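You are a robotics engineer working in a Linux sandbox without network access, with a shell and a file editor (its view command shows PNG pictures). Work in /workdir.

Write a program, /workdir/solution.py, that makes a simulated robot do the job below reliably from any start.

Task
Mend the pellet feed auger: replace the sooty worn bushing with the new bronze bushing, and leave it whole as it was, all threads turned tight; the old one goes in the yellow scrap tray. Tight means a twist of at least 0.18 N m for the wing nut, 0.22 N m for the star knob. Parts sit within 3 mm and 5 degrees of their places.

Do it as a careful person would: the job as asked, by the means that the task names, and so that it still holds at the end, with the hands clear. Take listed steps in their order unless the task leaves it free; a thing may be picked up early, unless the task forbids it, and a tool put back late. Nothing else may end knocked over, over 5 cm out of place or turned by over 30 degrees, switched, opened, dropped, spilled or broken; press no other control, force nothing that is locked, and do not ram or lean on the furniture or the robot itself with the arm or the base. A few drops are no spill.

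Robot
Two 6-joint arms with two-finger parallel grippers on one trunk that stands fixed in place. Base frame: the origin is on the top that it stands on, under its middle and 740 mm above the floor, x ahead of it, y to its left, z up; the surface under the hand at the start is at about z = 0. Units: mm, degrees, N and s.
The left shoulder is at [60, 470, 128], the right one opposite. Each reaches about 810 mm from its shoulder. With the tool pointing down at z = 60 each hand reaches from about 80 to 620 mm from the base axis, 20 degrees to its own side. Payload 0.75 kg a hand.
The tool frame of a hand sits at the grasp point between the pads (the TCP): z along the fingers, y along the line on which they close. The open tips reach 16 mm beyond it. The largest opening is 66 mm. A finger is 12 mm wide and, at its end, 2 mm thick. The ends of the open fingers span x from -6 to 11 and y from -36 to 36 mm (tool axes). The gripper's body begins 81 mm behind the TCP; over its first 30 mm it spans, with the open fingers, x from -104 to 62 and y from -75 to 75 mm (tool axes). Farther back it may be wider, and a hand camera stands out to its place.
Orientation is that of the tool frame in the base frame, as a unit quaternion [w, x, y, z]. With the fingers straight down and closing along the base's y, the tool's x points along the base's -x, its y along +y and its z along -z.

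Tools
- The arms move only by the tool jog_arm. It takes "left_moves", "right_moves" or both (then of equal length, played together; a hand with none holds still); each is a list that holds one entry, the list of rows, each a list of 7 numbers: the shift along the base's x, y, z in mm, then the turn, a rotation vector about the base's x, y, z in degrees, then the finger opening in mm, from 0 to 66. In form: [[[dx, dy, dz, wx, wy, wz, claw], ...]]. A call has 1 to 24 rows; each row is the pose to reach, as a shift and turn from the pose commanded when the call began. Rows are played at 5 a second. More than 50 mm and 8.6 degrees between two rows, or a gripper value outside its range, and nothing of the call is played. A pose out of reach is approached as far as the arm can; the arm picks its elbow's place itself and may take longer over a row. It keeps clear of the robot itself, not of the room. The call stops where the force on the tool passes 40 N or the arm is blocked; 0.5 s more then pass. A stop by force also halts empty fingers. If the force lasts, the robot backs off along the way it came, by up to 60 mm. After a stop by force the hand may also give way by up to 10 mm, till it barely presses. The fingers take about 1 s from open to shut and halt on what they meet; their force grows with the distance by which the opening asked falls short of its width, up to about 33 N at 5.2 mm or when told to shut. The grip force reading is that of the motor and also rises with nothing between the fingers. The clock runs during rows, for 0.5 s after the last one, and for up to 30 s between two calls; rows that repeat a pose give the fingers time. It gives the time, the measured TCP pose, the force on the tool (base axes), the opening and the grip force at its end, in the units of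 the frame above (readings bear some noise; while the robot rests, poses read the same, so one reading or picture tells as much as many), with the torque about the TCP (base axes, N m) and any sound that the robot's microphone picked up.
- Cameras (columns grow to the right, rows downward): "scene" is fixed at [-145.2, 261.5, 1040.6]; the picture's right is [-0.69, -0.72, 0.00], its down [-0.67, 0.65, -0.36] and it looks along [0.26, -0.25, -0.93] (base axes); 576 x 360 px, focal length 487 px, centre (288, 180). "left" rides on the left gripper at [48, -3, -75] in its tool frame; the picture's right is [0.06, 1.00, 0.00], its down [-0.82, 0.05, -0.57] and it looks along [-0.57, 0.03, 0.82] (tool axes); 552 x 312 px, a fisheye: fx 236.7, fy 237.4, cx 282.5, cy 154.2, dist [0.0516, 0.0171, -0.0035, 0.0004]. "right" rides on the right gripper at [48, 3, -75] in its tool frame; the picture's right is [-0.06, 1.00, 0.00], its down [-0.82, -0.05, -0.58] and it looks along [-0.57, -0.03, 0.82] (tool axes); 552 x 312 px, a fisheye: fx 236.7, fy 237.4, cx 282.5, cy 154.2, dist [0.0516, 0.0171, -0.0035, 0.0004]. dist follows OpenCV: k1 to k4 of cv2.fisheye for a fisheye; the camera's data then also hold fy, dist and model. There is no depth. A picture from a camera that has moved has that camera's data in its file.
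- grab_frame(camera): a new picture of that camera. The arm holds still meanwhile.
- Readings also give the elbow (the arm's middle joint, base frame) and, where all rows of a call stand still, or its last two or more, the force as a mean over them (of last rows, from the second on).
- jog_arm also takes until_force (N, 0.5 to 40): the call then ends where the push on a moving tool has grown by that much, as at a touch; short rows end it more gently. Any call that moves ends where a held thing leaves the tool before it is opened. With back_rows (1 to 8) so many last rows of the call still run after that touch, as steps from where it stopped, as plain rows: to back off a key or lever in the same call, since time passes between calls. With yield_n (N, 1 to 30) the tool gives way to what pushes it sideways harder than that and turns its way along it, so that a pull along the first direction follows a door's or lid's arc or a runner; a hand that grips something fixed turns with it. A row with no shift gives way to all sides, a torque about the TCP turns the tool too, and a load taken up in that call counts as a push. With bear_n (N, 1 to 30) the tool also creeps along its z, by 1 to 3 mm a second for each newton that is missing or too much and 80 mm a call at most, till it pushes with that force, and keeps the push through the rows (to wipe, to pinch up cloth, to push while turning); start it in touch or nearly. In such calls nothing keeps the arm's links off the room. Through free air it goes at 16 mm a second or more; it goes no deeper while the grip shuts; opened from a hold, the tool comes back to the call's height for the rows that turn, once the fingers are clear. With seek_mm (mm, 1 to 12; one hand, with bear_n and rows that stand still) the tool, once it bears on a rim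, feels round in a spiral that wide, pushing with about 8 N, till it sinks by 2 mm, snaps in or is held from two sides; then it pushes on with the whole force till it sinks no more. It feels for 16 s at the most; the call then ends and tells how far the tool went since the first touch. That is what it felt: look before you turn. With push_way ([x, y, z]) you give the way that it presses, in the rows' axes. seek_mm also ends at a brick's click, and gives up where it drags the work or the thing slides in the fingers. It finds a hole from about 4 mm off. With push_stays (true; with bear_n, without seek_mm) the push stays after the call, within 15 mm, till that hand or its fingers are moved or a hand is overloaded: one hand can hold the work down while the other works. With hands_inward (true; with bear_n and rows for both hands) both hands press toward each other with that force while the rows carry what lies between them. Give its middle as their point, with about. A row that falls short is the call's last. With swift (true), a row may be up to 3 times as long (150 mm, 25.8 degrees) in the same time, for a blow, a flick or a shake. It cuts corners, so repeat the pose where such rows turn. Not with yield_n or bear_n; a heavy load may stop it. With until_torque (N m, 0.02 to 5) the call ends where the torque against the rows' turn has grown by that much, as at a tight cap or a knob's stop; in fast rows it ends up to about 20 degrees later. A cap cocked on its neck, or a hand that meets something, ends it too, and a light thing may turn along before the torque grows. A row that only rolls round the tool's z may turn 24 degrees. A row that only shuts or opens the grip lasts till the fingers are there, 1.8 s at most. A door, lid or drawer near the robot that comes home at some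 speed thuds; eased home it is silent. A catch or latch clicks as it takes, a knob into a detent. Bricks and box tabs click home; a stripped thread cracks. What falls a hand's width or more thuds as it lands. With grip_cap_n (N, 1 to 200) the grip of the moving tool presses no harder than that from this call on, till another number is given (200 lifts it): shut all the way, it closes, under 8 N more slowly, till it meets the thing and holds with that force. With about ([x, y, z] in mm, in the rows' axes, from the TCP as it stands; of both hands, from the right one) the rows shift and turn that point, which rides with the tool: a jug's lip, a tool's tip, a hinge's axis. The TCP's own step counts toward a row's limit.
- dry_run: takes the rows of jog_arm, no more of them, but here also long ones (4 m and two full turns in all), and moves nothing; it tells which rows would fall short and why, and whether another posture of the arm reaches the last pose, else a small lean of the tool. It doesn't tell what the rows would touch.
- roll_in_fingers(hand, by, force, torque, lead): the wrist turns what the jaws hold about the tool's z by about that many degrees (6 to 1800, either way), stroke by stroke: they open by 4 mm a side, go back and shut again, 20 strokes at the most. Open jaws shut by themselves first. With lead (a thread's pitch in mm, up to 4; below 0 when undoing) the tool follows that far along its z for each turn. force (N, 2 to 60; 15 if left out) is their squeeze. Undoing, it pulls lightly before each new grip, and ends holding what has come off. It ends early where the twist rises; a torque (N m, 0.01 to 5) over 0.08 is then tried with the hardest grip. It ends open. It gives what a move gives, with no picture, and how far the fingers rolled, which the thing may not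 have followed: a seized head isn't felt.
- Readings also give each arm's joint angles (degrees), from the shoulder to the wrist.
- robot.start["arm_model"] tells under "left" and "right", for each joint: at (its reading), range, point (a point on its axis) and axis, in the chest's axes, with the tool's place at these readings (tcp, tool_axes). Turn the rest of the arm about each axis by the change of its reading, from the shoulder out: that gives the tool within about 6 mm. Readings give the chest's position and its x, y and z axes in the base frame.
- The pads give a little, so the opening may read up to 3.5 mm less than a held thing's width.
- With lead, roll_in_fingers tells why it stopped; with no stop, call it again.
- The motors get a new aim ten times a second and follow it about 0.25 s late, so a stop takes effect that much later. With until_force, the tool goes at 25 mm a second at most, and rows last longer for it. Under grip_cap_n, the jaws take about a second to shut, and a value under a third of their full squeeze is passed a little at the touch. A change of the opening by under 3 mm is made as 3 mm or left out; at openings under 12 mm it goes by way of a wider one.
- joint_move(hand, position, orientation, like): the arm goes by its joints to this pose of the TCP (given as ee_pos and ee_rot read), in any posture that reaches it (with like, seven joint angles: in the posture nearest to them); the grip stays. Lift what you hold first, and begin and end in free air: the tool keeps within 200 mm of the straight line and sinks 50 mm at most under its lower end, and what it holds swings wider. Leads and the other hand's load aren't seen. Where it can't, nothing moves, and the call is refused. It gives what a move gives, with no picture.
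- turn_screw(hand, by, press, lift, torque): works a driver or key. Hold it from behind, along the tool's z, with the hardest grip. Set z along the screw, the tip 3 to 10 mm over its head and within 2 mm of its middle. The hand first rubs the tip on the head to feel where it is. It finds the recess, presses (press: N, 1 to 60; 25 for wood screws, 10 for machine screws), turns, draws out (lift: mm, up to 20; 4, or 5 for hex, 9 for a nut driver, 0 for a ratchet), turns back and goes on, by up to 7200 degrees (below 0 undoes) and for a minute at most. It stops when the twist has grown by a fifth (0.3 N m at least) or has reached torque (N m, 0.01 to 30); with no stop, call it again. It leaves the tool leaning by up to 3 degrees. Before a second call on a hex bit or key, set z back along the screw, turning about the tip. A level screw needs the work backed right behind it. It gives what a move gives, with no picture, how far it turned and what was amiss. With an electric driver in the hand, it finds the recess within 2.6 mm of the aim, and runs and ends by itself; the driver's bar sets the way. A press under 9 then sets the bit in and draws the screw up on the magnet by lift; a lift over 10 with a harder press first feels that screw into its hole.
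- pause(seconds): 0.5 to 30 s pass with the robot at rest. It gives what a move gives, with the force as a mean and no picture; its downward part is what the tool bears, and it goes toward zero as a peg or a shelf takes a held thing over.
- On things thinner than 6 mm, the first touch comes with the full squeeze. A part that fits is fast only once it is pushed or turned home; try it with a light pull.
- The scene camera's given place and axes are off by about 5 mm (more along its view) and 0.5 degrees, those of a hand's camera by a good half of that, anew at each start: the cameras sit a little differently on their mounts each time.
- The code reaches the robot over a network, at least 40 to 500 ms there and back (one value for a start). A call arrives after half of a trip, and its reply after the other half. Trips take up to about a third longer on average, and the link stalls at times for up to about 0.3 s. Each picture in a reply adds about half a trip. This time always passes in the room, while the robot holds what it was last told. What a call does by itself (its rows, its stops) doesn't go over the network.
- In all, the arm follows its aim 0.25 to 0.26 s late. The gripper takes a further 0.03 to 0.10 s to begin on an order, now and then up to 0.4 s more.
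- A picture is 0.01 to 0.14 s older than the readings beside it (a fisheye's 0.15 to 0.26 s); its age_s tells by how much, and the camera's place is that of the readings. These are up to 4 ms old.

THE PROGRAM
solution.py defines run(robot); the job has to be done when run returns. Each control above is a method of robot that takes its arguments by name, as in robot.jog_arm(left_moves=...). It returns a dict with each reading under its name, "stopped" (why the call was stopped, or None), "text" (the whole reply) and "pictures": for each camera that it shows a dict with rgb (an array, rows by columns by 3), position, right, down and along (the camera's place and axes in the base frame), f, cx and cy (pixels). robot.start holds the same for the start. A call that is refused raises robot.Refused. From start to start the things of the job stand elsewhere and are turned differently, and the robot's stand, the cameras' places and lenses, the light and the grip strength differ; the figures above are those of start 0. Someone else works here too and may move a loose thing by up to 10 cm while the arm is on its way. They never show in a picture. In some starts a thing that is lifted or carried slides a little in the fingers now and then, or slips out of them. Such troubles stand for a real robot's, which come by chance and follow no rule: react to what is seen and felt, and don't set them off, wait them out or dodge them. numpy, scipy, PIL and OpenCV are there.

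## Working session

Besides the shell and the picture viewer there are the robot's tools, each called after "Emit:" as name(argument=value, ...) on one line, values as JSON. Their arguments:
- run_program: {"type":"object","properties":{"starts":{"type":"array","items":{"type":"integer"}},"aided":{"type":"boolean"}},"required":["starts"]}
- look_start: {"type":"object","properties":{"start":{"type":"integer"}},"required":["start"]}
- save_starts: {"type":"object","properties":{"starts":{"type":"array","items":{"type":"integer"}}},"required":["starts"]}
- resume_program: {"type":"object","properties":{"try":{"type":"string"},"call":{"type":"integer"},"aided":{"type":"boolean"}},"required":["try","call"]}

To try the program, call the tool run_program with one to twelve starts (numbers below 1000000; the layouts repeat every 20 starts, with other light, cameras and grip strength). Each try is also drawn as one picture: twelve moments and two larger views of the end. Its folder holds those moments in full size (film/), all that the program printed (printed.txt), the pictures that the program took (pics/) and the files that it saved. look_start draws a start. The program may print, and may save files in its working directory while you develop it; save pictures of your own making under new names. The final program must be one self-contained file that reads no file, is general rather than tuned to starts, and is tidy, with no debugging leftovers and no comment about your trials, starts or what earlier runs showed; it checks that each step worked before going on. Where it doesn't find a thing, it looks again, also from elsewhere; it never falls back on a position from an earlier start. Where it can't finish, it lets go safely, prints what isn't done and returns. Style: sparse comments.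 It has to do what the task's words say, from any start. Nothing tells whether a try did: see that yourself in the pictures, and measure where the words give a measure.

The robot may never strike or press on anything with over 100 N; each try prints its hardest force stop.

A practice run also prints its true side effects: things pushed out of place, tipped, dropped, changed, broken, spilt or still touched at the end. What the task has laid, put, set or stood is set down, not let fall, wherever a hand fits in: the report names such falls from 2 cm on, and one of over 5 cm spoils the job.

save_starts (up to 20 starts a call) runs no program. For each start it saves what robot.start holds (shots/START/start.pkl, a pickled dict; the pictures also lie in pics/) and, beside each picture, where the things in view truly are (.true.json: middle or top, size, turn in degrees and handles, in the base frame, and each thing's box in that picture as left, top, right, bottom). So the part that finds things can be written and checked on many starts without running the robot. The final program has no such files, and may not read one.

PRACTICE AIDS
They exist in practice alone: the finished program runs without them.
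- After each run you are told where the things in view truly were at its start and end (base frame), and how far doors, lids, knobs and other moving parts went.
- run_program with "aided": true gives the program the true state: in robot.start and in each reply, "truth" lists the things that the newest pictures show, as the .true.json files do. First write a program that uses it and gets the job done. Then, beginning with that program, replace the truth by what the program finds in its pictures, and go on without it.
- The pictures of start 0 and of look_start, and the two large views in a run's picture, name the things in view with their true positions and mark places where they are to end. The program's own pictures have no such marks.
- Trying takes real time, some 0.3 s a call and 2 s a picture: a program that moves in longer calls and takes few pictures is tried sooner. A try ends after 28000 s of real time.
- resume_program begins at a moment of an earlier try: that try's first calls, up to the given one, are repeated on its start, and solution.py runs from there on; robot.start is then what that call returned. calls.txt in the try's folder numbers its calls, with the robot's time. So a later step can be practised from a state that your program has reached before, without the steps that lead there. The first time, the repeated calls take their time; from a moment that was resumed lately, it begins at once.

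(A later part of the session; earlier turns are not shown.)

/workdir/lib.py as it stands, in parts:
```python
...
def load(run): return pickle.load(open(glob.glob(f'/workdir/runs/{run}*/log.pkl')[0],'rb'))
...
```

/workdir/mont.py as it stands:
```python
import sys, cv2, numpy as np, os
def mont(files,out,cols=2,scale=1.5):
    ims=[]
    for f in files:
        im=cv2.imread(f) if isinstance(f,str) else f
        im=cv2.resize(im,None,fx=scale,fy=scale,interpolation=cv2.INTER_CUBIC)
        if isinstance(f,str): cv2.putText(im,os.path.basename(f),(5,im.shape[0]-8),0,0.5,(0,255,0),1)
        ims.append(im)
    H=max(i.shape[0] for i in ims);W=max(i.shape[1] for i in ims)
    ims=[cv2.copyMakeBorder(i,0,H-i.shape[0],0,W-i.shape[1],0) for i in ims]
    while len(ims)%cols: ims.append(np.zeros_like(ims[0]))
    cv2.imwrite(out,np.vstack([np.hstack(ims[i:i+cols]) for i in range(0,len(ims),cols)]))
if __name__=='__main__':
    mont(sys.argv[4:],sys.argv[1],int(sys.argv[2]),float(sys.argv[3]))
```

```bash
cd /workdir && cat src/20_vision.py
```

```text
FINGER = np.array([(-34, 9, -72), (-22.4, 5.7, -40), (-2, 0, 16), (7.7, 0, 16), (7.7, 2.1, 16), (14.8, 17.4, -20),
                   (20, 19, -24), (20, 75, -24), (0, 95, -60), (-34, 60, -72)])
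FINGER_EDGES = [((5.4, 0.06, 15.95), (-2.0, 0.06, 16.02), np.linspace(0.1, 0.75, 6)),
                ((-2.0, 0.06, 16.02), (-22.45, 5.73, -40), np.linspace(0.08, 0.9, 22)),
                ((15.94, 19.81, -25), (7.72, 2.1, 16), np.linspace(0.25, 0.92, 16))]


class View:
    """One picture with its lens."""

    def __init__(self, picture):
        self.rgb = picture["rgb"]
        self.height, self.width = self.rgb.shape[:2]
        self.f = np.array([picture["f"], picture.get("fy", picture["f"])])
        self.c = np.array([picture["cx"], picture["cy"]]) - 0.5
        self.k = picture.get("dist")
        axes = np.array([picture["right"], picture["down"], picture["along"]]).T
        self.read = pose(Rotation.from_matrix(axes).as_matrix(), picture["position"])
        self.pose = self.read
        self.lab = cv2.GaussianBlur(cv2.cvtColor(self.rgb.astype(np.float32) / 255, cv2.COLOR_RGB2LAB), (0, 0), 0.6)
        self.masked = np.zeros((self.height, self.width), bool)

    def pixels(self, P, camera=None):
        C = carry(inv(self.pose if camera is None else camera), P)
        if self.k is None:
            return C[..., :2] / np.maximum(C[..., 2:], 1e-3) * self.f + self.c
        r = np.hypot(C[..., 0], C[..., 1]) + 1e-9
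        t = np.arctan2(r, C[..., 2])
        return C[..., :2] * (t * self.stretch(t) / r)[..., None] * self.f + self.c

    def stretch(self, t):
        t2, k = t * t, self.k
        return 1 + t2 * (k[0] + t2 * (k[1] + t2 * (k[2] + t2 * k[3])))

    def rays(self, uv):
        """Unit rays in the camera's own axes."""
        m = (np.asarray(uv, float) - self.c) / self.f
        r = np.hypot(m[..., 0], m[..., 1]) + 1e-9
        t = np.arctan(r)
        if self.k is not None:
            for _ in range(8):
                t = r / self.stretch(t)
        return np.concatenate([m * (np.sin(t) / r)[..., None], np.cos(t)[..., None]], -1)

    def on_level(self, uv, z):
        d = self.rays(uv) @ self.pose[:3, :3].T
        return self.pose[:3, 3] + d * ((z - self.pose[2, 3]) / np.minimum(d[..., 2:], -1e-3))

    def sample(self, uv, image=None):
        uv = np.atleast_2d(uv).astype(np.float32)
        flat = uv.reshape(-1, uv.shape[-2], 2)
        out = cv2.remap(self.lab if image is None else image, flat[..., 0], flat[..., 1], cv2.INTER_CUBIC,
                        borderMode=cv2.BORDER_REPLICATE)
        return out.reshape(uv.shape[:-1] + out.shape[2:])

    def clear(self, uv):
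        i = np.round(uv).astype(int)
        ok = (i[..., 0] >= 0) & (i[..., 0] < self.width) & (i[..., 1] >= 0) & (i[..., 1] < self.height)
        ok[ok] = ~self.masked[i[ok][:, 1], i[ok][:, 0]]
        return ok

    def mask_fingers(self, mount, opening):
        t = np.linspace(0, 1, 8, endpoint=False)[:, None, None]
        outline = (FINGER + t * (np.roll(FINGER, -1, 0) - FINGER)).transpose(1, 0, 2).reshape(-1, 3) + Y * opening / 2
        mask = np.zeros((self.height, self.width), np.uint8)
        for side in (-1, 1):
            cv2.fillPoly(mask, [np.round(self.pixels(outline * (1, side, 1), mount)).astype(np.int32)], 1)
        rows, cols = np.mgrid[:self.height, :self.width]
        mask[np.hypot(cols - self.c[0], rows - self.c[1]) > 1.13 * self.f[0]] = 1
        mask[[0, -1]] = 1
        self.masked = cv2.dilate(mask, np.ones((5, 5), np.uint8)) > 0

    def project_edges(self, P, along, camera):
        uv = self.pixels(P, camera)
        t = self.pixels(P + 0.2 * along, camera) - uv
        length = np.linalg.norm(t, axis=1) + 1e-9
        return uv, np.c_[t[:, 1], -t[:, 0]] / length[:, None], length * 5

    def edges_near(self, uv, normal, reach, rising=False):
        """Offsets and strengths of the three strongest edges along each normal."""
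        t = np.arange(-reach - 1, reach + 1.1, 0.5)
        line = uv[:, None] + t[None, :, None] * normal[:, None]
        side = np.c_[-normal[:, 1], normal[:, 0]][:, None]
        profile = sum(self.sample(line + k * side) for k in (-1, 0, 1)) / 3
        slope = profile[:, 2:] - profile[:, :-2]
        g = np.maximum(slope[..., 0], 0) if rising else np.linalg.norm(slope, axis=2)
        a, b, c = g[:, :-2], g[:, 1:-1], g[:, 2:]
        peak = np.where((b > a) & (b >= c), b, 0)
        offset = t[2:-2] + 0.25 * (a - c) / np.minimum(a - 2 * b + c, -1e-6)
        best = np.argsort(-peak, 1)[:, :3]
        return np.take_along_axis(offset, best, 1), np.take_along_axis(peak, best, 1)

    def best_shift(self, uv, normal, reach):
        """The picture shift that lays these edges on the most contrast."""
        gx, gy = (cv2.Sobel(self.lab, cv2.CV_32F, i, 1 - i) / 8 for i in (1, 0))
        bins = np.round(np.arctan2(normal[:, 1], normal[:, 0]) / np.pi * 12).astype(int) % 12
        size = 2 * reach + 1
        score = np.zeros((size, size))
        for k in np.unique(bins):
            c, s = np.cos(k * np.pi / 12), np.sin(k * np.pi / 12)
            g = np.clip(np.linalg.norm(gx * c + gy * s, axis=2) - np.linalg.norm(gy * c - gx * s, axis=2), 0, None)
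            g = np.where(self.masked, 0.1, g / (g + 2)).astype(np.float32)
            g = np.pad(cv2.GaussianBlur(g, (0, 0), 1.5), reach, constant_values=0.1)
            for x, y in np.round(uv[bins == k]).astype(int):
                score += g[y:y + size, x:x + size]
        y, x = np.unravel_index(score.argmax(), score.shape)
        return np.array([x - reach, y - reach])


class Solid:
    """An upright prism: a round one, or one over a polygon. Plain solids hide edges but offer none."""

    def __init__(self, z0, z1, centre=(0, 0), radius=None, outline=None, plain=False, bore=0.0, rims=(0, 1), uprights=True):
        self.z, self.centre, self.radius, self.bore = (z0, z1), np.array(centre, float), radius, bore
        self.outline = None if outline is None else np.array(outline, float) + self.centre
        self.plain, self.rims, self.uprights = plain, rims, uprights

    def edges(self, eye, step):
        points, along = [], []

        def line(a, b):
            a, b = np.array(a, float), np.array(b, float)
            n = max(1, round(norm(b - a) / step))
            points.append(a + (np.arange(n)[:, None] + 0.5) / n * (b - a))
            along.append(np.tile((b - a) / norm(b - a), (n, 1)))

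        def circle(radius, z):
            a = np.linspace(0, 2 * np.pi, max(12, int(2 * np.pi * radius / step)), endpoint=False)
            points.append(np.c_[self.centre + radius * np.c_[np.cos(a), np.sin(a)], 0 * a + z])
            along.append(np.c_[-np.sin(a), np.cos(a), 0 * a])

        for z in (self.z[i] for i in self.rims):
            if self.outline is None:
                circle(self.radius, z)
            else:
                for a, b in zip(self.outline, np.roll(self.outline, -1, 0)):
                    line((*a, z), (*b, z))
        if self.bore:
            circle(self.bore, self.z[int(eye[2] > self.z[0])])
        corners = self.outline
        if corners is None:
            d = eye[:2] - self.centre
            a = np.arctan2(d[1], d[0]) + np.array([-1, 1]) * np.arccos(min(1, self.radius / (norm(d) + 1e-6)))
            corners = self.centre + self.radius * np.c_[np.cos(a), np.sin(a)]
        for c in corners if self.uprights else ():
            line((*c, self.z[0]), (*c, self.z[1]))
        return np.vstack(points), np.vstack(along)

    def hides(self, P, eye, skin=0.3):
        D = eye - P
        D = np.where(np.abs(D) < 1e-6, 1e-6, D)
        a, b = (self.z[0] + skin - P[:, 2]) / D[:, 2], (self.z[1] - skin - P[:, 2]) / D[:, 2]
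        near, far = np.maximum(np.minimum(a, b), 0), np.minimum(np.maximum(a, b), 1)
        if self.radius is None:
            a = (self.outline.min(0) + skin - P[:, :2]) / D[:, :2]
            b = (self.outline.max(0) - skin - P[:, :2]) / D[:, :2]
            return np.minimum(far, np.maximum(a, b).min(1)) > np.maximum(near, np.minimum(a, b).max(1))
        o = P[:, :2] - self.centre
        A, B = (D[:, :2] ** 2).sum(1), (o * D[:, :2]).sum(1)
        root = np.sqrt(np.maximum(B * B - A * ((o * o).sum(1) - (self.radius - skin) ** 2), 0))
        return np.minimum(far, (root - B) / A) > np.maximum(near, (-root - B) / A)


class Wire:
    """An edge that hides nothing."""

    plain = False

    def __init__(self, points):
        self.points = np.array(points, float)

    def edges(self, eye, step):
        along = np.gradient(self.points, axis=0)
        return self.points, along / np.linalg.norm(along, axis=1)[:, None]

    def hides(self, P, eye, skin):
        return np.zeros(len(P), bool)


def ring(radius, z0, z1, centre=(0, 0), **options):
    """A round solid of which only the top rim shows."""
    return Solid(z0, z1, centre, radius, rims=(1,), uprights=False, **options)


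def block(x0, x1, y0, y1, z0, z1, **options):
    return Solid(z0, z1, outline=[(x0, y0), (x1, y0), (x1, y1), (x0, y1)], **options)


def lobed(count, radius, depth, points):
    a = np.linspace(0, 2 * np.pi, count * points, endpoint=False)
    return (radius - depth * (1 - np.cos(count * a)) / 2)[:, None] * np.c_[np.cos(a), np.sin(a)]


def seen_edges(view, solids, camera, others=(), step=2.0):
    """Edge points of the solids that this camera sees; others are (solids, their pose in the same frame)."""
    eye = camera[:3, 3]
    P, along = (np.vstack(a) for a in zip(*(s.edges(eye, step) for s in solids if not s.plain)))
    uv, normal, length = view.project_edges(P, along, camera)
    ok = view.clear(uv) & (length > 0.2)
    for shape, T in [(solids, np.eye(4)), *others]:
        local, local_eye = carry(inv(T), P), carry(inv(T), eye)
        for s in shape:
            ok &= ~s.hides(local, local_eye, 0.3 if shape is solids else -0.5)
    return P[ok], along[ok]


def fit_edges(view, edges, camera_at, prior, reaches, noise=1.2, rising=False):
    """Fits the parameters d of camera_at(d) so that edges(camera) meet the picture's.

    Gives d, its covariance, the share of edge points that were met, and their number."""
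    d, weight = np.zeros(len(prior)), np.linalg.inv(prior)
    spread, share, count = prior, 0.0, 0
    for reach in reaches:
        camera = camera_at(d)
        P, along = edges(camera)
        if len(P) < 8:
            return d, prior, 0.0, 0
        uv, normal, _ = view.project_edges(P, along, camera)
        offset, strength = view.edges_near(uv, normal, reach, rising)
        w = np.clip((strength - 1) / 5, 0, 1) / (1 + (offset / max(reach / 3, 0.6)) ** 2) ** 2
        e, w = offset[np.arange(len(P)), w.argmax(1)], w.max(1)
        J = np.array([((view.pixels(P, camera_at(d + 0.01 * unit)) - uv) * normal).sum(1) * 100 for unit in np.eye(len(d))]).T
        spread = np.linalg.inv(J.T @ (J * w[:, None]) / noise ** 2 + weight)
        d = d + spread @ (J.T @ (w * e) / noise ** 2 - weight @ d)
        share, count = float(np.mean((np.abs(e) < 0.9) & (w > 0.08))), len(P)
    return d, spread, share, count


def fit_part(view, shape, guess, spread, reaches, others=(), step=1.5):
    """The pose near the guess at which the shape's edges meet the picture's, and the share that do."""
    around = [(solids, inv(guess) @ T) for solids, T in others]
    d, spread, share, count = fit_edges(view, lambda camera: seen_edges(view, shape, camera, around, step),
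                                        lambda d: inv(nudge(guess, d)) @ view.pose,
                                        np.diag(np.square(spread)) if np.ndim(spread) == 1 else spread, reaches, 0.8)
    return nudge(guess, d), share
```

```bash
cd /workdir && cat src/40_robot.py; ls src; cat src/00*
```

```text
class Trouble(Exception):
    pass


class Calibration:
    """Kalman filter for the auger's place and, per arm, joint offsets, camera mount, base and local error."""

    def __init__(self):
        arm = np.r_[0.6, 0.6, 0.6, 2.5, 2.5, 2.5, [3.0] * 3, [0.35] * 3, [1.5] * 3, [0.4] * 3, [0.1] * 3]
        self.x = np.zeros(3 + 2 * len(arm))
        self.P = np.diag(np.r_[1.0, 1.0, 1.0, arm, arm] ** 2)
        self.first = {"left": 3, "right": 3 + len(arm)}
        self.local_spread = arm[15:] ** 2

    def auger(self, x=None):
        x = self.x if x is None else x
        return upright((x[0], x[1], 0), x[2])

    def age(self, hand, distance):
        """The local error fades as the hand moves on."""
        i = np.arange(15, 21) + self.first[hand]
        keep = np.exp(-distance / 150)
        self.x[i] *= keep
        self.P[i] *= keep
        self.P[:, i] *= keep
        self.P[i, i] += (1 - keep ** 2) * self.local_spread + self.local_spread * 0.05

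    def observe(self, predict, fit):
        """predict(x) gives a camera pose; fit(pose, covariance) gives its correction and covariance, or None."""
        T = predict(self.x)
        H = np.array([gap(predict(self.x + 0.01 * unit), T) * 100 for unit in np.eye(len(self.x))]).T
        S = H @ self.P @ H.T + np.diag([0.1] * 3 + [0.03] * 3) ** 2
        found = fit(T, S)
        if found is None:
            return False
        d, spread = found
        K = self.P @ H.T @ np.linalg.inv(S)
        step = K @ d
        self.x = self.x + step
        self.x = self.x + K @ (H @ step - gap(predict(self.x), T))
        self.P = self.P - K @ (S - spread) @ K.T
        return True


class Arm:
    """One arm, moved in true poses: the readings corrected by the calibration."""

    SWING = 76.3  # beyond this the shoulder meets the robot's own body
    SAG = np.array([0, -0.85, -0.45, 0, 0, 0])  # command less reading, per joint, without friction
    LEAD = np.array([0.18, 0.7, 0.35, 0.2, 0.25, 0.3])  # what friction adds while a joint moves

    def __init__(self, robot, name, calibration):
        self.robot, self.name, self.cal = robot, name, calibration
        start = robot.start
        self.chain = Chain(start["arm_model"][name], np.array(start["chest position"]))
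        self.chain.limits[0] = -self.SWING, self.SWING
        self.shoulder = self.chain.points[1]
        self.take(start)
        self.lens = inv(self.read) @ View(start["pictures"][name]).read
        self.claw = 66.0
        self.lag = self.SAG.copy()
        self.last_look = self.read

    def take(self, reply):
        self.reply = reply
        w, x, y, z = reply[self.name + "_ee_rot"]
        self.read = pose(Rotation.from_quat([x, y, z, w]).as_matrix(), reply[self.name + "_ee_pos"])
        self.q = np.array(reply[self.name + "_joint angles"])[self.chain.live]
        self.opening = reply[self.name + "_opening"]
        self.force = np.array(reply[self.name + "_force"])
        self.torque = np.array(reply[self.name + "_torque"])
        return reply

    def errors(self, x=None):
        first = self.cal.first[self.name]
        return (self.cal.x if x is None else x)[first:first + 21]

    def corrected(self, read, q, x=None):
        e = self.errors(x)
        T = self.chain.forward(q + e[:6])[0] @ inv(self.chain.forward(q)[0]) @ read
        return nudge(T, e[15:] + np.r_[e[12:15], 0, 0, 0])

    def mount(self, x=None):
        return nudge(self.lens, self.errors(x)[6:12])

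    @property
    def tool(self):
        return self.corrected(self.read, self.q)

    def joints(self, goal, q):
        """The joint readings that put the true tool at the goal, or None."""
        e = self.errors()
        q = self.chain.solve(nudge(goal, -e[15:] - np.r_[e[12:15], 0, 0, 0]), q + e[:6])
        return None if q is None else q - e[:6]

    def send(self, rows, claw=None, **options):
        """Plays rows and keeps track of how far the command leads the joints."""
        claws = np.broadcast_to(self.claw if claw is None else claw, len(rows))
        moves = [[float(v) for v in (*row, c)] for row, c in zip(rows, claws)]
        aim = nudge(self.chain.forward(self.q + self.lag)[0], np.asarray(rows[-1], float))
        reply = self.take(self.robot.jog_arm(**{self.name + "_moves": [moves]}, **options))
        self.claw = float(claws[-1])
        q = self.chain.solve(aim, self.q)
        lost = q is None or "commanded pose is now" in reply["text"] or "bear_n" in options
        self.lag = self.SAG.copy() if lost else q - self.q
        return reply

    def resync(self):
        """In free air: orders the pose that the arm is in, so that the command is known again."""
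        aim = self.q + self.SAG
        T = self.chain.forward(aim)[0] @ inv(self.chain.forward(self.q)[0]) @ self.read
        x, y, z, w = Rotation.from_matrix(T[:3, :3]).as_quat().tolist()
        self.take(self.robot.joint_move(hand=self.name, position=T[:3, 3].tolist(), orientation=[w, x, y, z]))
        self.lag = aim - self.q

    def rest(self, seconds=0.5):
        before = self.q
        self.take(self.robot.pause(seconds=seconds))
        self.lag = self.lag + before - self.q

    def follow(self, goals, claw=None, eager=1.0, **options):
        """Plays true poses as rows, with each joint led by its friction in the way that it goes."""
        start, q, rows = self.chain.forward(self.q + self.lag)[0], self.q, []
        lead = np.clip(self.lag - self.SAG, -self.LEAD, self.LEAD)
        origin = self.joints(self.tool, self.q)
        for goal in goals:
            new = self.joints(goal, q)
            if new is None:
                raise Trouble("a pose is out of reach")
            new = new + self.q - origin
            lead = np.clip(lead + (new - q) * 8, -self.LEAD, self.LEAD)
            q = new
            rows.append(gap(self.chain.forward(q + self.SAG + lead * eager)[0], start))
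        return self.send(rows, claw, **options)

    def line(self, goal, turn=None, speed=30.0, spin=7.0):
        """True poses from here to the goal; turn is the roll about the vertical on the way."""
        here = self.tool
        turn = wrap(yaw_of(goal) - yaw_of(here)) if turn is None else turn
        rest = rotvec(rot(-Z * turn) @ goal[:3, :3] @ here[:3, :3].T)
        shift = goal[:3, 3] - here[:3, 3]
        n = int(np.ceil(max(1, norm(shift) / speed, abs(turn) / spin + norm(rest) / 7)))
        return [pose(rot(Z * turn * t) @ rot(rest * t) @ here[:3, :3], here[:3, 3] + shift * t) for t in np.arange(1, n + 1) / n]

    def move(self, goal, turn=None, speed=30.0, claw=None, spin=7.0, **options):
        path = self.line(goal, turn, speed, spin)
        if spin > 7.5:
            options["swift"] = True
        for part in np.array_split(np.arange(len(path)), -(-len(path) // 23)):
            reply = self.follow([path[i] for i in part], claw, **options)
            if reply["stopped"]:
                break
        return reply

    def settle(self, goal, side=0.6, height=1.5, angle=0.6, tries=8):
        for _ in range(tries):
            e = gap(goal, self.tool)
            if norm(e[:2]) < side and abs(e[2]) < height and norm(e[3:]) < angle:
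                return True
            self.move(goal, speed=8)
        return False

    def grip(self, claw, rows=1, **options):
        return self.send([np.zeros(6)] * rows, claw, **options)

    def look(self):
        self.rest()
        view = View(self.robot.grab_frame(camera=self.name)["pictures"][self.name])
        view.hand, view.q, view.opening = view.read @ inv(self.lens), self.q, self.opening
        moved = gap(view.hand, self.last_look)
        self.cal.age(self.name, norm(moved[:3]) + norm(moved[3:]))
        self.last_look = view.hand
        self.place(view)
        return view

    def camera(self, view, x=None):
        return self.corrected(view.hand, view.q, x) @ self.mount(x)

    def place(self, view):
        view.pose = self.camera(view)
        view.tool = view.pose @ inv(self.mount())
        view.mask_fingers(self.mount(), view.opening)

    def fit_fingers(self, view):
        """Finds the camera's true place on the hand from the outline of the open fingers."""
        points, along = [], []
        for side in (-1, 1):
            for a, b, t in FINGER_EDGES:
                a, b = ((np.array(v) + Y * view.opening / 2) * (1, side, 1) for v in (a, b))
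                points.append(a + t[:, None] * (b - a))
                along.append(np.tile(-side * (b - a) / norm(b - a), (len(t), 1)))
        edges = np.vstack(points), np.vstack(along)

        def fit(T, S):
            d, spread, share, _ = fit_edges(view, lambda _: edges, lambda d: nudge(T, d), S,
                                            (20, 20, 14, 10, 6, 4, 3, 2, 2), 0.6, rising=True)
            return (d, spread + np.diag([0.15] * 3 + [0.0] * 3) ** 2) if share > 0.6 else None

        ok = self.cal.observe(self.mount, fit)
        self.place(view)
        return ok

    def fit_auger(self, view, shape, others=(), wide=False):
        """Corrects the calibration by the auger's edges; others are (solids, pose in the auger's frame)."""
        def edges(camera):
            return seen_edges(view, shape, camera, others, 2.5)

        def fit(T, S):
            start = T
            for reach in (32, 6) if wide else ():
                P, along = edges(start)
                if len(P) < 60:
                    return None
                uv, normal, _ = view.project_edges(P, along, start)
                middle = np.median(uv, 0)
                turn = np.cross(view.rays(middle + view.best_shift(uv, normal, reach)), view.rays(middle))
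                start = start @ pose(rot(np.degrees(turn)))
            reaches = (9, 9, 7, 7, 5, 5, 4, 3, 3, 2, 2, 2) if wide else (4, 3, 3, 2, 2)
            d, spread, view.share, view.count = fit_edges(view, edges, lambda d: nudge(start, d), S, reaches)
            return (gap(nudge(start, d), T), spread) if view.share > 0.55 and view.count > 60 else None

        view.share = view.count = 0
        ok = self.cal.observe(lambda x: inv(self.cal.auger(x)) @ self.camera(view, x), fit)
        self.place(view)
        return ok


10_geom.py
20_vision.py
30_model.py
40_robot.pycat: 'src/00*': No such file or directory
```

```bash
cd /workdir && cat common.py lib.py show.py
```

```text
class Ex:
    def __init__(s,robot,hand='left'):
        s.robot=Spy(robot);s.cal=Calibration();s.A=Arm(s.robot,hand,s.cal);s.log=[];s.t0=time.time();s.on=dict(ALL)
    def save(s,name):
        print('CHECKPOINT',name,s.robot.n)
        pickle.dump(dict(x=s.cal.x,P=s.cal.P,on=list(s.on),lens=s.A.lens,claw=s.A.claw,lag=s.A.lag,model=s.A.chain.__dict__,extra=getattr(s,'extra',None)),open(f'ck_{name}.pkl','wb'))
    def see(s,tag,wide=False,fing=False,fit=True,others=()):
        A=s.A;v=A.look()
        f=A.fit_fingers(v) if fing else None
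        b=v.tool
        shape=HOUSING+([block(-70,70,-20,20,106,116)] if 'plate' in s.on else [])
        ok=A.fit_auger(v,shape,[o for k,o in s.on.items() if k!='plate']+list(others),wide) if fit else None
        if fit: print(s.robot.n,'pic',len(s.log),tag,f,ok,fit and (round(v.share,2),v.count),'corr',gap(v.tool,b))
        s.log.append(dict(tag=tag,rgb=v.rgb,f=v.f,c=v.c,k=v.k,pose=v.pose,tool=v.tool,op=A.opening,truth=s.robot.truth,auger=s.cal.auger()))
        return v
    def st(s,tag):
        A=s.A;T=A.tool if getattr(s,'extra',None) is None else A.tool@s.extra
        print(s.robot.n,tag,'t',A.reply['clock'],'at',T[:3,3],round(yaw_of(A.tool),1),'tilt',T[:2,2]*57.3,'op',A.opening,'F',A.force,A.torque,'lag',A.lag-A.SAG)
    def tr(s,*names): print('     TRUTH',[(t['centre'],t['yaw'],t['tilt']) for t in s.robot.truth if 'centre' in t and any(n in t['name'] for n in names)])
    def dump(s): pickle.dump(s.log,open('log.pkl','wb'))
    def pick(s,kind,p,yaw,hyaw,h,wide):
        A=s.A;T=upright((*p,0),yaw);s.extra=None
        A.move(hand_pose((*p,215),hyaw),claw=wide,spin=20);A.move(hand_pose((*p,h+35),hyaw));v=s.see('over '+kind,fit=False)
        T,sh=fit_part(v,SHAPES[kind],T,[3,3,1.5,.3,.3,5],(12,9,7,5,4,3,2,2));print('found',T[:3,3],yaw_of(T),sh)
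        g=hand_pose(T[:3,3]+Z*h,hyaw+yaw_of(T)-yaw if kind!='bushing' else hyaw);A.move(g,speed=10);print('miss',gap(A.tool,g));A.settle(g,1,1.5);A.grip(0)
        v=s.see('held '+kind,fit=False);T,sh=fit_part(v,SHAPES[kind],T,[1,1,1,.3,.3,5],(7,5,4,3,2,2));s.extra=inv(v.tool)@T;print('held',s.extra[:3,3],sh,A.opening)
        A.move(hand_pose((*p,225),hyaw));v=s.see('up '+kind,fit=False);T,sh=fit_part(v,SHAPES[kind],v.tool@s.extra,[2,2,2,3,3,3],(7,5,4,3,2,2));print('held',gap(inv(v.tool)@T,s.extra),sh)
        s.kind=kind
    def over(s,T,**k):
        A=s.A;g=T@inv(s.extra);A.move(pose(g[:3,:3],(*g[:2,3],225)),spin=20);A.move(raised(g,10),speed=15);s.held('over');A.move(g,speed=5);A.settle(g,**k);s.held('over');s.st('over')
    def held(s,tag):
        return s.see(tag,others=[(SHAPES[s.kind]+BULK.get(s.kind,[]),inv(s.cal.auger())@s.A.tool@s.extra)])
BULK={'nut':[block(-17,17,-2,2,4,20,plain=True)],'knob':[Solid(15,29,radius=17,plain=True)],'gear':[Solid(0,14,radius=28,plain=True)]}
ALL={'plate':(SHAPES['plate'],upright((0,0,106))),'gear':(BULK['gear'],upright((0,0,136))),'knob':(BULK['knob'],upright((0,0,150))),
        'n1':(SHAPES['nut']+BULK['nut'],upright((55,0,116))),'n2':(SHAPES['nut']+BULK['nut'],upright((-55,0,116))),'bush':(SHAPES['bushing'],upright((0,0,82)))}
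def resume(robot,path,hand='left'):
    c=pickle.load(open('/workdir/runs/'+path,'rb'));s=Ex.__new__(Ex);s.robot=Spy(robot);s.cal=Calibration();s.cal.x=c['x'];s.cal.P=c['P'];s.log=[];s.t0=time.time()
    A=s.A=Arm.__new__(Arm);A.robot=s.robot;A.name=hand;A.cal=s.cal;A.chain=Chain.__new__(Chain);A.chain.__dict__=c['model'];A.lens=c['lens'];A.claw=c['claw'];A.lag=c.get('lag',A.SAG.copy());A.take(robot.start);A.last_look=A.read
    s.on={k:ALL[k] for k in c['on']};s.extra=c['extra'];return s
def trials(s,c,y,top,depth,offs,seek):
    A=s.A;rng=np.random.default_rng(0)
    for o in offs:
        p=c+np.r_[o,0];g=lambda z:upright(p+Z*z,y)@inv(s.extra);at=lambda:(A.tool@s.extra)[:3,3]-c
        A.move(g(top+12),speed=8);A.resync();A.move(g(top+8),speed=3);A.move(g(top+4),speed=2);a=at()
        if A.opening<5: print('LOST');return
        t=A.reply['clock']
        if seek:
            r=A.send([np.zeros(6)],bear_n=seek[0],seek_mm=seek[1],push_way=[0,0,-1]);print(o,'before',a,'after',at(),'F',A.force,round(A.reply['clock']-t,1))
        else:
            A.move(g(top-depth),speed=2);b=at();print(o,'before',a,'after',b,'F',A.force)
import glob,pickle,json,sys
exec(''.join(open(f).read() for f in sorted(glob.glob('/workdir/src/*.py'))))
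from mont import mont
np.set_printoptions(precision=2, suppress=True, linewidth=200)
def logview(e):
    v=View.__new__(View);v.rgb=e['rgb'];v.height,v.width=v.rgb.shape[:2];v.f=e['f'];v.c=e['c'];v.k=e['k'];v.pose=v.read=e['pose'];v.tool=e['tool'];v.opening=e['op']
    v.lab=cv2.GaussianBlur(cv2.cvtColor(v.rgb.astype(np.float32)/255,cv2.COLOR_RGB2LAB),(0,0),0.6);v.mask_fingers(inv(v.tool)@v.pose,v.opening);return v
def load(run): return pickle.load(open(glob.glob(f'/workdir/runs/{run}*/log.pkl')[0],'rb'))
def ortho(v,T,half,px=400):
    g=(np.arange(px)+.5)/px*2*half-half;P=np.stack([*np.meshgrid(g,-g),np.zeros((px,px))],-1)
    return v.sample(v.pixels(carry(T,P)),v.rgb)[:,:,::-1].copy()
def plot(series,w=600,h=220,title=''):
    im=np.full((h,w,3),255,np.uint8);xs=np.concatenate([s[0] for s in series]);ys=np.concatenate([s[1] for s in series])
    x0,x1,y0,y1=xs.min(),xs.max()+1e-9,ys.min(),ys.max()+1e-9
    f=lambda x,y:(int(45+(x-x0)/(x1-x0)*(w-55)),int(h-18-(y-y0)/(y1-y0)*(h-28)))
    for y in np.linspace(y0,y1,5): cv2.line(im,f(x0,y),f(x1,y),(220,220,220));cv2.putText(im,'%.2f'%y,(0,f(x0,y)[1]+4),0,.38,(0,0,0))
    for x in np.linspace(x0,x1,5): cv2.line(im,f(x,y0),f(x,y1),(220,220,220));cv2.putText(im,'%.1f'%x,(f(x,y0)[0]-18,h-4),0,.38,(0,0,0))
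    for s,c in zip(series,[(200,0,0),(0,0,255),(0,160,0),(160,0,160),(0,160,160)]):
        p=[f(x,y) for x,y in zip(s[0],s[1])]
        for a in p: cv2.circle(im,a,2,c,-1)
        if len(s)>2: cv2.polylines(im,[np.array(p)],False,c)
    cv2.putText(im,title,(50,20),0,.5,(0,0,0));return im
import sys,pickle,cv2,numpy as np
from mont import mont
L=pickle.load(open(sys.argv[1]+'/log.pkl','rb'))
idx=[int(i) for i in sys.argv[2].split(',')] if len(sys.argv)>2 and sys.argv[2]!='all' else range(len(L))
sc=float(sys.argv[3]) if len(sys.argv)>3 else 1.5
cols=int(sys.argv[4]) if len(sys.argv)>4 else 4
out=[]
for i in idx:
    im=L[i]['rgb'][:230,140:425,::-1].copy();cv2.putText(im,f"{i} {L[i]['tag']}",(3,224),0,.4,(0,255,0),1);out.append(im)
mont(out,'/tmp/a.png',cols,sc)
```

```bash
cd /workdir && cat exp1.py exp2.py exp3.py exp4.py | cut -c1-420; cat mont.py; python3 -c "
import json
for t in json.load(open('shots/3/pics/000_scene.true.json'))['things']: print(t)"
```

```text
def run(robot):
    robot=Spy(robot);cal=Calibration();A=Arm(robot,'left',cal)
    t=truth(robot,'retainer plate')[0];cal.x[:3]=t['centre'][0],t['centre'][1],t['yaw']
    G=cal.auger();c=G[:3,3]
    on={'plate':(SHAPES['plate'],upright((0,0,106))),'gear':(SHAPES['gear'],upright((0,0,136))),'knob':(SHAPES['knob'],upright((0,0,150))),
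        'n1':(SHAPES['nut'],upright((55,0,116))),'n2':(SHAPES['nut'],upright((-55,0,116))),'bush':(SHAPES['bushing'],upright((0,0,82)))}
    log=[]
    def see(tag,wide=False,fing=False,fit=True):
        v=A.look()
        f=A.fit_fingers(v) if fing else None
        b=v.tool
        shape=HOUSING+([block(-70,70,-20,20,106,116)] if 'plate' in on else [])
        ok=A.fit_auger(v,shape,[o for k,o in on.items() if k!='plate'],wide) if fit else None
        print(robot.n,tag,f,ok,fit and (round(v.share,2),v.count),'corr',gap(v.tool,b),'tool',v.tool[:3,3],'op',A.opening)
        log.append(dict(tag=tag,rgb=v.rgb,f=v.f,c=v.c,k=v.k,pose=v.pose,tool=v.tool,op=A.opening,truth=robot.truth,auger=cal.auger()))
    def st(tag): print(robot.n,tag,'t',A.reply['clock'],'tool',A.tool[:3,3],round(yaw_of(A.tool),1),'op',A.opening,'gf',A.reply['left_grip_force'],'F',A.force,A.torque,'q6',A.q[5])
    A.move(hand_pose(c+(-20,0,260),0));see('cal',True,True)
    for yaw in (-60,-120,-60):
        A.move(hand_pose(c+rot(Z*yaw)@(-30,0,225),yaw));see('cal',False,True)
    print(A.errors())
    def park(name,p,h,yaw=0):
        A.move(pose(A.tool[:3,:3],(*A.tool[:2,3],215)));see(name+' lifted',fit=False)
        A.move(hand_pose((*p,215),yaw));A.move(hand_pose((*p,h+15),yaw));see(name+' low',fit=False)
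        A.move(hand_pose((*p,h-6),yaw),speed=3,until_force=8);st('down')
        A.grip(min(66,A.opening+20));A.move(raised(A.tool,20));A.grip(66);see(name+' parked',fit=False);A.move(raised(A.tool,40));see(name+' parked',fit=False);A.move(hand_pose((*p,215),yaw))
        print([ (t['name'],t['centre'],t['yaw'],t['tilt']) for t in robot.truth if 'centre' in t])
    g=hand_pose(c+(0,0,182),-90)
    A.move(raised(g,20),claw=50);see('above knob');A.move(g,speed=8);print(A.settle(g));see('at knob');st('pre')
    A.grip(0);st('shut');see('gripped');A.grip(45)
    for k in range(6):
        r=A.take(robot.roll_in_fingers(hand='left',by=-360,force=30,lead=-1.5));st('rolled');see('rolled');print(truth(robot,'star knob'))
        if A.opening<33: break
    pickle.dump(log,open('log.pkl','wb'))
def run(robot):
    s=Ex(robot);A=s.A
    try:
        s.start();G=s.cal.auger();c=G[:3,3]
        s.unscrew('knob',c[:2],182,1.25,-210,300,48);del s.on['knob']
        s.park('knob',(200,300),32,-60)
        s.save('knob')
        g=hand_pose(c+(0,0,152),-30);A.move(hand_pose(c+(0,0,215),-30),claw=66);A.move(raised(g,25));s.see('above gear');A.move(g,speed=8);A.settle(g);A.grip(0);s.st('gear');s.see('gear')
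        del s.on['gear'];s.park('gear',(270,330),16,-30);s.save('gear')
        for k,u,p in (('n1',55,(150,260)),('n2',-55,(150,340))):
            s.unscrew('nut',carry(G,(u,0,0))[:2],135.5,1.0,-90,180,48);del s.on[k]
            s.park('nut',p,19.5,-30);s.save(k)
    finally: s.dump()
def run(robot):
    s=resume(robot,'018_start3/ck_overknob.pkl');A=s.A;R=s.robot;s.kind='knob';print(A.opening)
    try:
        c=s.cal.auger()[:3,3];A.resync();s.held('over')
        trials(s,c,90,164,5,[(0,0),(0,0),(1,0),(-1,0),(0,1),(0,-1),(1.5,0),(-1.5,0),(0,1.5),(0,-1.5),(2,0),(-2,0),(0,2),(0,-2)],None)
        trials(s,c,90,164,5,[(0,0),(2,0),(-2,0),(0,2),(0,-2),(2,2),(-3,0),(0,3)],(8,4))
        v=s.held('end');T,sh=fit_part(v,SHAPES['knob'],v.tool@s.extra,[2,2,2,3,3,3],(7,5,4,3,2,2));print('held',gap(inv(v.tool)@T,s.extra),sh);s.tr('knob')
    finally: s.dump()
def run(robot):
    print(robot.start['stopped']);print([l for l in robot.start['text'].split('\n') if not l.startswith('right')]);print([t for t in robot.start.get('truth',[]) if 'plate' in t['name']])
    r=robot.grab_frame(camera='left');print([t for t in r.get('truth',[]) if 'plate' in t['name']])
import sys, cv2, numpy as np, os
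def mont(files,out,cols=2,scale=1.5):
    ims=[]
    for f in files:
        im=cv2.imread(f) if isinstance(f,str) else f
        im=cv2.resize(im,None,fx=scale,fy=scale,interpolation=cv2.INTER_CUBIC)
        if isinstance(f,str): cv2.putText(im,os.path.basename(f),(5,im.shape[0]-8),0,0.5,(0,255,0),1)
        ims.append(im)
    H=max(i.shape[0] for i in ims);W=max(i.shape[1] for i in ims)
    ims=[cv2.copyMakeBorder(i,0,H-i.shape[0],0,W-i.shape[1],0) for i in ims]
    while len(ims)%cols: ims.append(np.zeros_like(ims[0]))
    cv2.imwrite(out,np.vstack([np.hstack(ims[i:i+cols]) for i in range(0,len(ims),cols)]))
if __name__=='__main__':
    mont(sys.argv[4:],sys.argv[1],int(sys.argv[2]),float(sys.argv[3]))
{'name': 'new bronze bushing', 'centre': [182.0, 14.0, 12.0], 'size': [34.0, 34.0, 24.0], 'yaw': 159.0, 'tilt': 0, 'foot_top_z': [0.0, 24.0], 'box': [286, 261, 305, 281]}
{'name': 'retainer plate', 'centre': [285.0, 110.0, 111.0], 'size': [140.0, 40.0, 10.0], 'yaw': -90.0, 'tilt': 0, 'foot_top_z': [106.0, 116.0], 'box': [180, 198, 261, 241]}
{'name': 'drive gear', 'centre': [285.0, 110.0, 143.0], 'size': [54.0, 54.0, 14.0], 'yaw': -90.0, 'tilt': 0, 'foot_top_z': [136.0, 150.0], 'box': [204, 194, 235, 219]}
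{'name': 'wing nut', 'centre': [285.0, 165.0, 126.0], 'size': [34.0, 14.0, 19.0], 'yaw': -90.0, 'tilt': 0, 'foot_top_z': [116.0, 135.0], 'box': [182, 216, 201, 230]}
{'name': 'wing nut', 'centre': [285.0, 55.0, 126.0], 'size': [34.0, 14.0, 19.0], 'yaw': -90.0, 'tilt': 0, 'foot_top_z': [116.0, 135.0], 'box': [239, 196, 257, 209]}
{'name': 'star knob', 'centre': [285.0, 110.0, 164.0], 'size': [34.0, 31.0, 29.0], 'yaw': -90.0, 'tilt': 0, 'foot_top_z': [150.0, 179.0], 'box': [209, 184, 228, 206]}
{'name': 'sooty worn bushing', 'centre': [285.0, 110.0, 94.0], 'size': [34.0, 34.0, 24.0], 'yaw': -90.0, 'tilt': 0, 'foot_top_z': [82.0, 106.0], 'box': [217, 226, 231, 232]}
{'name': 'yellow scrap tray inside', 'top': [280.0, -180.0, 4.0], 'size': [120.0, 90.0], 'yaw': -90.0}
{'name': 'yellow scrap tray', 'centre': [280.0, -180.0, 13.0], 'size': [130.0, 100.0, 25.0], 'yaw': -90.0, 'tilt': 0, 'foot_top_z': [0.0, 25.0], 'box': [314, 182, 386, 233]}
{'name': 'leaflet', 'centre': [567.0, 61.0, 133.0], 'size': [420.0, 193.0, 265.0], 'yaw': -80.0, 'tilt': 0, 'foot_top_z': [0.0, 265.0], 'box': [67, 37, 289, 238]}
```

View /workdir/start0/pics/000_scene.png

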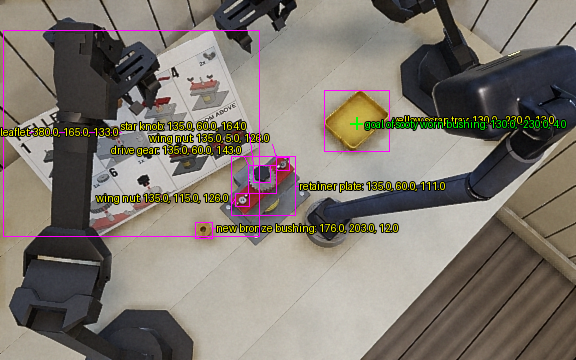

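View /workdir/start0/pics/000_left.png

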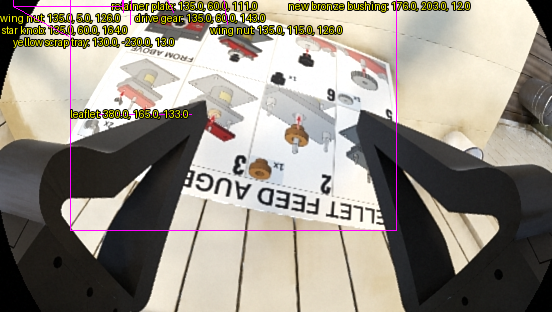

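```bash
cd /workdir && ls runs; grep -il "dry_run\|fall short\|itself" runs/*/printed.txt runs/*/calls.txt | head; python3 -c "
import pickle
s=pickle.load(open('shots/0/start.pkl','rb'))
print(s.keys())
import numpy as np
for k,v in s['arm_model']['left'].items(): print(k,v)
print(s['text'])"; cat kin.py | head -60
```

```text
002_start1
003_start13
004_start13
005_start19
005_start3
006_start0
006_start1
007_start13
008_start3
009_start3
010_start3
011_start3
012_start3
013_start3
014_start3
015_start3
016_start3
017_start3
018_start3
019_start3
runs/006_start0/printed.txt
runs/006_start1/printed.txt
runs/006_start0/calls.txt
runs/006_start1/calls.txt
dict_keys(['stopped', 'text', 'clock', 'left_ee_pos', 'left_ee_rot', 'left_force', 'left_torque', 'left_opening', 'left_grip_force', 'left_joint angles', 'left_elbow', 'right_ee_pos', 'right_ee_rot', 'right_force', 'right_torque', 'right_opening', 'right_grip_force', 'right_joint angles', 'right_elbow', 'chest position', 'chest axes', 'pictures', 'arm_model'])
at [49.65, 8.62, 0.0, 54.53, -0.02, 117.7, 49.46]
range [[-175.0, 175.0], [-104.0, 70.0], [0.0, 0.0], [2.0, 178.0], [-175.0, 175.0], [-105.0, 126.0], [-175.0, 175.0]]
point [[60.0, 470.0, -48.0], [60.0, 470.0, 0.0], [60.0, 470.0, 0.0], [127.3, 390.9, 287.7], [242.8, 254.9, 378.0], [300.6, 186.9, 423.2], [299.6, 188.1, 318.5]]
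axis [[0.0, 0.0, -1.0], [0.7621, 0.6475, 0.0], [0.0, 0.0, 0.0], [0.7621, 0.6475, 0.0], [-0.5777, 0.6799, -0.4516], [0.7619, 0.6476, 0.0003], [0.0094, -0.0116, 0.9999]]
slides [False, False, False, False, False, False, False]
tcp [298.8, 189.2, 223.5]
tool_axes [[-1.0, 0.0022, 0.0087], [0.0023, 0.9999, 0.0116], [-0.0086, 0.0116, -0.9999]]
clock: 0.0
left_ee_pos: [298.8, 189.2, 351.6]
left_ee_rot: [-0.004, 0.001, 1.0, 0.006]
left_force: [-0.8, -0.9, 0.0]
left_torque: [0.02, -0.02, -0.03]
left_opening: 66.0
left_grip_force: 0.0
left_joint angles: [49.6, 8.6, 0.0, 54.5, 0.0, 117.7, 49.5]
left_elbow: [127.1, 390.9, 415.9]
right_ee_pos: [276.4, -83.8, 327.7]
right_ee_rot: [-0.005, -0.002, 1.0, -0.007]
right_force: [1.9, 2.1, 1.3]
right_torque: [0.0, -0.02, -0.05]
right_opening: 66.0
right_grip_force: 0.1
right_joint angles: [60.7, 28.2, 0.0, 28.9, 0.1, 123.9, 60.5]
right_elbow: [154.9, -301.2, 364.1]
chest position: [0.1, 0.3, 127.9]
chest axes: [[1.0, 0.0, 0.0], [0.0, 1.0, 0.0], [0.0, 0.0, 1.0]]
import numpy as np
from scipy.spatial.transform import Rotation as Rot
def q2R(q): return Rot.from_quat([q[1],q[2],q[3],q[0]]).as_matrix()
class Kin:
    def __init__(s,m,chest=(0,0,128.)):
        s.idx=[i for i in range(7) if np.linalg.norm(m['axis'][i])>0.5]
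        s.at=np.array(m['at'])[s.idx]; s.pt=np.array(m['point'])[s.idx]+chest
        ax=np.array(m['axis'])[s.idx]; s.ax=ax/np.linalg.norm(ax,axis=1)[:,None]
        s.p=np.array(m['tcp'])+chest; s.R=Rot.from_matrix(np.array(m['tool_axes']).T).as_matrix()
        s.rng=np.array(m['range'])[s.idx]
    def fk(s,q,jac=False):
        R=np.eye(3);t=np.zeros(3);A=[];P=[]
        for i in range(6):
            A.append(R@s.ax[i]);P.append(R@s.pt[i]+t)
            Ri=Rot.from_rotvec(s.ax[i]*np.radians(q[i]-s.at[i])).as_matrix()
            t=t+R@(s.pt[i]-Ri@s.pt[i]);R=R@Ri
        p=R@s.p+t;Rt=R@s.R
        if not jac: return p,Rt
        A=np.array(A);P=np.array(P)
        return p,Rt,np.vstack([np.cross(A,p-P).T*np.pi/180,A.T])
    def ik(s,p,R,q):
        q=np.array(q,float)
        for i in range(20):
            pp,RR,J=s.fk(q,True)
            e=np.r_[p-pp,Rot.from_matrix(R@RR.T).as_rotvec(degrees=True)]
            if np.abs(e).max()<1e-4: break
            q+=np.linalg.solve(J,e)
        return q
```

```bash
cd /workdir && cut -c1-330 runs/006_start0/printed.txt | head -50; wc runs/006_start0/*.txt; for r in 002_start1 003_start13 004_start13 007_start13; do echo == $r; cut -c1-250 runs/$r/printed.txt | head -12; done
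```

```text
left (135, 60, 200) {'left hand would fall short': "row 1 (row 1: the arm would meet the robot's body; short by 31.0 mm and 0.0 degrees; no clear posture reaches the last pose from here; it does with the tool turned by [-11.0, 11.0, 0.0] degrees about the base axes)"} 
left (135, 60, 120) {'left hand would fall short': "row 1 (row 1: the arm would meet the robot's body; short by 38.0 mm and 0.0 degrees; no clear posture reaches the last pose from here; it does with the tool turned by [-11.0, 11.0, 0.0] degrees about the base axes)"} 
left (135, 5, 125) {'left hand would fall short': "row 1 (row 1: the arm would meet the robot's body; short by 58.0 mm and 0.0 degrees; no clear posture reaches the last pose from here; it does with the tool turned by [-11.0, 11.0, 0.0] degrees about the base axes)"} 
left (135, 115, 125) {'left hand would fall short': "row 1 (row 1: the arm would meet the robot's body; short by 16.0 mm and 0.0 degrees; no clear posture reaches the last pose from here; it does with the tool turned by [-15.0, 0.0, 0.0] degrees about the base axes)"} 
left (115, 110, 125) {'left hand would fall short': "row 1 (row 1: the arm would meet the robot's body; short by 47.0 mm and 0.0 degrees; no clear posture reaches the last pose from here; it does with the tool turned by [-11.0, 11.0, 0.0] degrees about the base axes)"} 
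left (115, 55, 125) {'left hand would fall short': "row 1 (row 1: the arm would meet the robot's body; short by 66.0 mm and 0.0 degrees; no clear posture reaches the last pose from here; it does with the tool turned by [-11.0, 11.0, 0.0] degrees about the base axes)"} 
left (108, -15, 20) {'left hand would fall short': "row 1 (row 1: the arm would meet the robot's body; short by 123.0 mm and 0.0 degrees; no clear posture reaches the last pose from here; it does with the tool turned by [-21.0, 21.0, -1.0] degrees about the base axes)"} 
left (117, 107, 20) {'left hand would fall short': "row 1 (row 1: the arm would meet the robot's body; short by 61.0 mm and 0.0 degrees; no clear posture reaches the last pose from here; it does with the tool turned by [-11.0, 11.0, 0.0] degrees about the base axes)"} 
left (119, 221, 20) {'every row is in reach': ''} 
left (60, 200, 20) {'left hand would fall short': "row 1 (row 1: the arm would meet the robot's body; short by 114.0 mm and 0.0 degrees; no clear posture reaches the last pose from here; it does with the tool turned by [-21.0, 21.0, -1.0] degrees about the base axes)"} 
left (0, 250, 20) {'left hand would fall short': "row 1 (row 1: the arm would meet the robot's body; short by 181.0 mm and 0.0 degrees; no clear posture reaches the last pose from here)"} 
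left (130, 230, 20) {'every row is in reach': ''} 
left (280, -180, 20) {'left hand would fall short': 'row 1 (row 1: the arm would meet the other arm; short by 248.0 mm and 0.0 degrees; no clear posture reaches the last pose from here)'} 
left (180, -100, 20) {'left hand would fall short': "row 1 (row 1: the arm would meet the robot's body; short by 39.0 mm and 0.0 degrees; no clear posture reaches the last pose from here; it does with the tool turned by [-11.0, 11.0, 0.0] degrees about the base axes)"} 
left (285, -45, 125) {'left hand would fall short': 'row 1 (row 1: the arm would meet the other arm; short by 55.0 mm and 0.0 degrees; no clear posture reaches the last pose from here; it does with the tool turned by [-15.0, 0.0, 0.0] degrees about the base axes)'} 
left (285, -45, 170) {'left hand would fall short': 'row 1 (row 1: the arm would meet the other arm; short by 82.0 mm and 0.0 degrees; no clear posture reaches the last pose from here; it does with the tool turned by [-15.0, 0.0, 0.0] degrees about the base axes)'} 
left (285, 10, 200) {'left hand would fall short': 'row 1 (row 1: the arm would meet the other arm; short by 5.0 mm and 0.0 degrees; another posture of the arm reaches the last pose)'} 
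right (135, -60, 200) {'right hand would fall short': "row 1 (row 1: the arm would meet the robot's body; short by 31.0 mm and 0.0 degrees; no clear posture reaches the last pose from here; it does with the tool turned by [-11.0, 11.0, 0.0] degrees about the base axes)"} 
right (135, -60, 120) {'right hand would fall short': "row 1 (row 1: the arm would meet the robot's body; short by 38.0 mm and 0.0 degrees; no clear posture reaches the last pose from here; it does with the tool turned by [-11.0, 11.0, 0.0] degrees about the base axes)"} 
right (135, -5, 125) {'right hand would fall short': "row 1 (row 1: the arm would meet the robot's body; short by 58.0 mm and 0.0 degrees; no clear posture reaches the last pose from here; it does with the tool turned by [0.0, 15.0, 0.0] degrees about the base axes)"} 
right (135, -115, 125) {'right hand would fall short': "row 1 (row 1: the arm would meet the robot's body; short by 19.0 mm and 0.0 degrees; no clear posture reaches the last pose from here; it does with the tool turned by [-11.0, 11.0, 0.0] degrees about the base axes)"} 
right (115, -110, 125) {'right hand would fall short': "row 1 (row 1: the arm would meet the robot's body; short by 52.0 mm and 0.0 degrees; no clear posture reaches the last pose from here; it does with the tool turned by [0.0, 15.0, 0.0] degrees about the base axes)"} 
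right (115, -55, 125) {'right hand would fall short': "row 1 (row 1: the arm would meet the robot's body; short by 68.0 mm and 0.0 degrees; no clear posture reaches the last pose from here; it does with the tool turned by [0.0, 15.0, 0.0] degrees about the base axes)"} 
right (108, 15, 20) {'right hand would fall short': "row 1 (row 1: the arm would meet the robot's body; short by 127.0 mm and 0.0 degrees; no clear posture reaches the last pose from here; it does with the tool turned by [0.0, 30.0, 1.0] degrees about the base axes)"} 
right (117, -107, 20) {'right hand would fall short': "row 1 (row 1: the arm would meet the robot's body; short by 65.0 mm and 0.0 degrees; no clear posture reaches the last pose from here; it does with the tool turned by [0.0, 15.0, 0.0] degrees about the base axes)"} 
right (119, -221, 20) {'right hand would fall short': "row 1 (row 1: the arm would meet the robot's body; short by 4.0 mm and 0.0 degrees; no clear posture reaches the last pose from here; it does with the tool turned by [-11.0, 11.0, 0.0] degrees about the base axes)"} 
right (60, -200, 20) {'right hand would fall short': "row 1 (row 1: the arm would meet the robot's body; short by 134.0 mm and 0.0 degrees; no clear posture reaches the last pose from here; it does with the tool turned by [0.0, 30.0, 1.0] degrees about the base axes)"} 
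right (0, -250, 20) {'right hand would fall short': "row 1 (row 1: the arm would meet the robot's body; short by 212.0 mm and 0.0 degrees; no clear posture reaches the last pose from here)"} 
right (130, -230, 20) {'every row is in reach': ''} 
right (280, 180, 20) {'right hand would fall short': 'row 1 (row 1: the arm is stretched; short by 225.0 mm and 0.0 degrees; no clear posture reaches the last pose from here)'} 
right (180, 100, 20) {'right hand would fall short': "row 1 (row 1: the arm would meet the robot's body; short by 42.0 mm and 0.0 degrees; no clear posture reaches the last pose from here; it does with the tool turned by [11.0, 11.0, 0.0] degrees about the base axes)"} 
right (285, 45, 125) {'every row is in reach': ''} 
right (285, 45, 170) {'every row is in reach': ''} 
right (285, -10, 200) {'every row is in reach': ''} 
  34  136  569 runs/006_start0/calls.txt
  34 1410 7472 runs/006_start0/printed.txt
  68 1546 8041 total
== 002_start1
== 003_start13
['stopped', 'text', 'clock', 'left_ee_pos', 'left_ee_rot', 'left_force', 'left_torque', 'left_opening', 'left_grip_force', 'left_joint angles', 'left_elbow', 'right_ee_pos', 'right_ee_rot', 'right_force', 'right_torque', 'right_opening', 'right_grip_
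{'new bronze bushing': {'name': 'new bronze bushing', 'centre': [364.0, 222.0, 12.0], 'size': [34.0, 34.0, 24.0], 'yaw': 61.0, 'tilt': 0, 'foot_top_z': [0.0, 24.0]}, 'retainer plate': {'name': 'retainer plate', 'centre': [285.0, 110.0, 111.0], 'size'
cmd [np.float64(285.0), np.float64(110.0), 300] got [282.7, 111.9, 297.7] [ 0.34 -0.11 -0.11] None [] 0.74 2.1
clock: 2.1
left_ee_pos: [282.7, 111.9, 297.7]
left_ee_rot: [0.001, 0.001, 1.0, 0.003]
left_force: [-0.3, 1.9, 0.5]
left_torque: [0.18, 0.19, -0.02]
left_opening: 65.9
left_grip_force: 0.1
left_joint angles: [58.2, 15.8, 0.0, 55.4, -0.2, 109.1, 58.0]
left_elbow: [133.1, 352.0, 401.0]
== 004_start13
== 007_start13cut: runs/002_start1/printed.txt: No such file or directory
```

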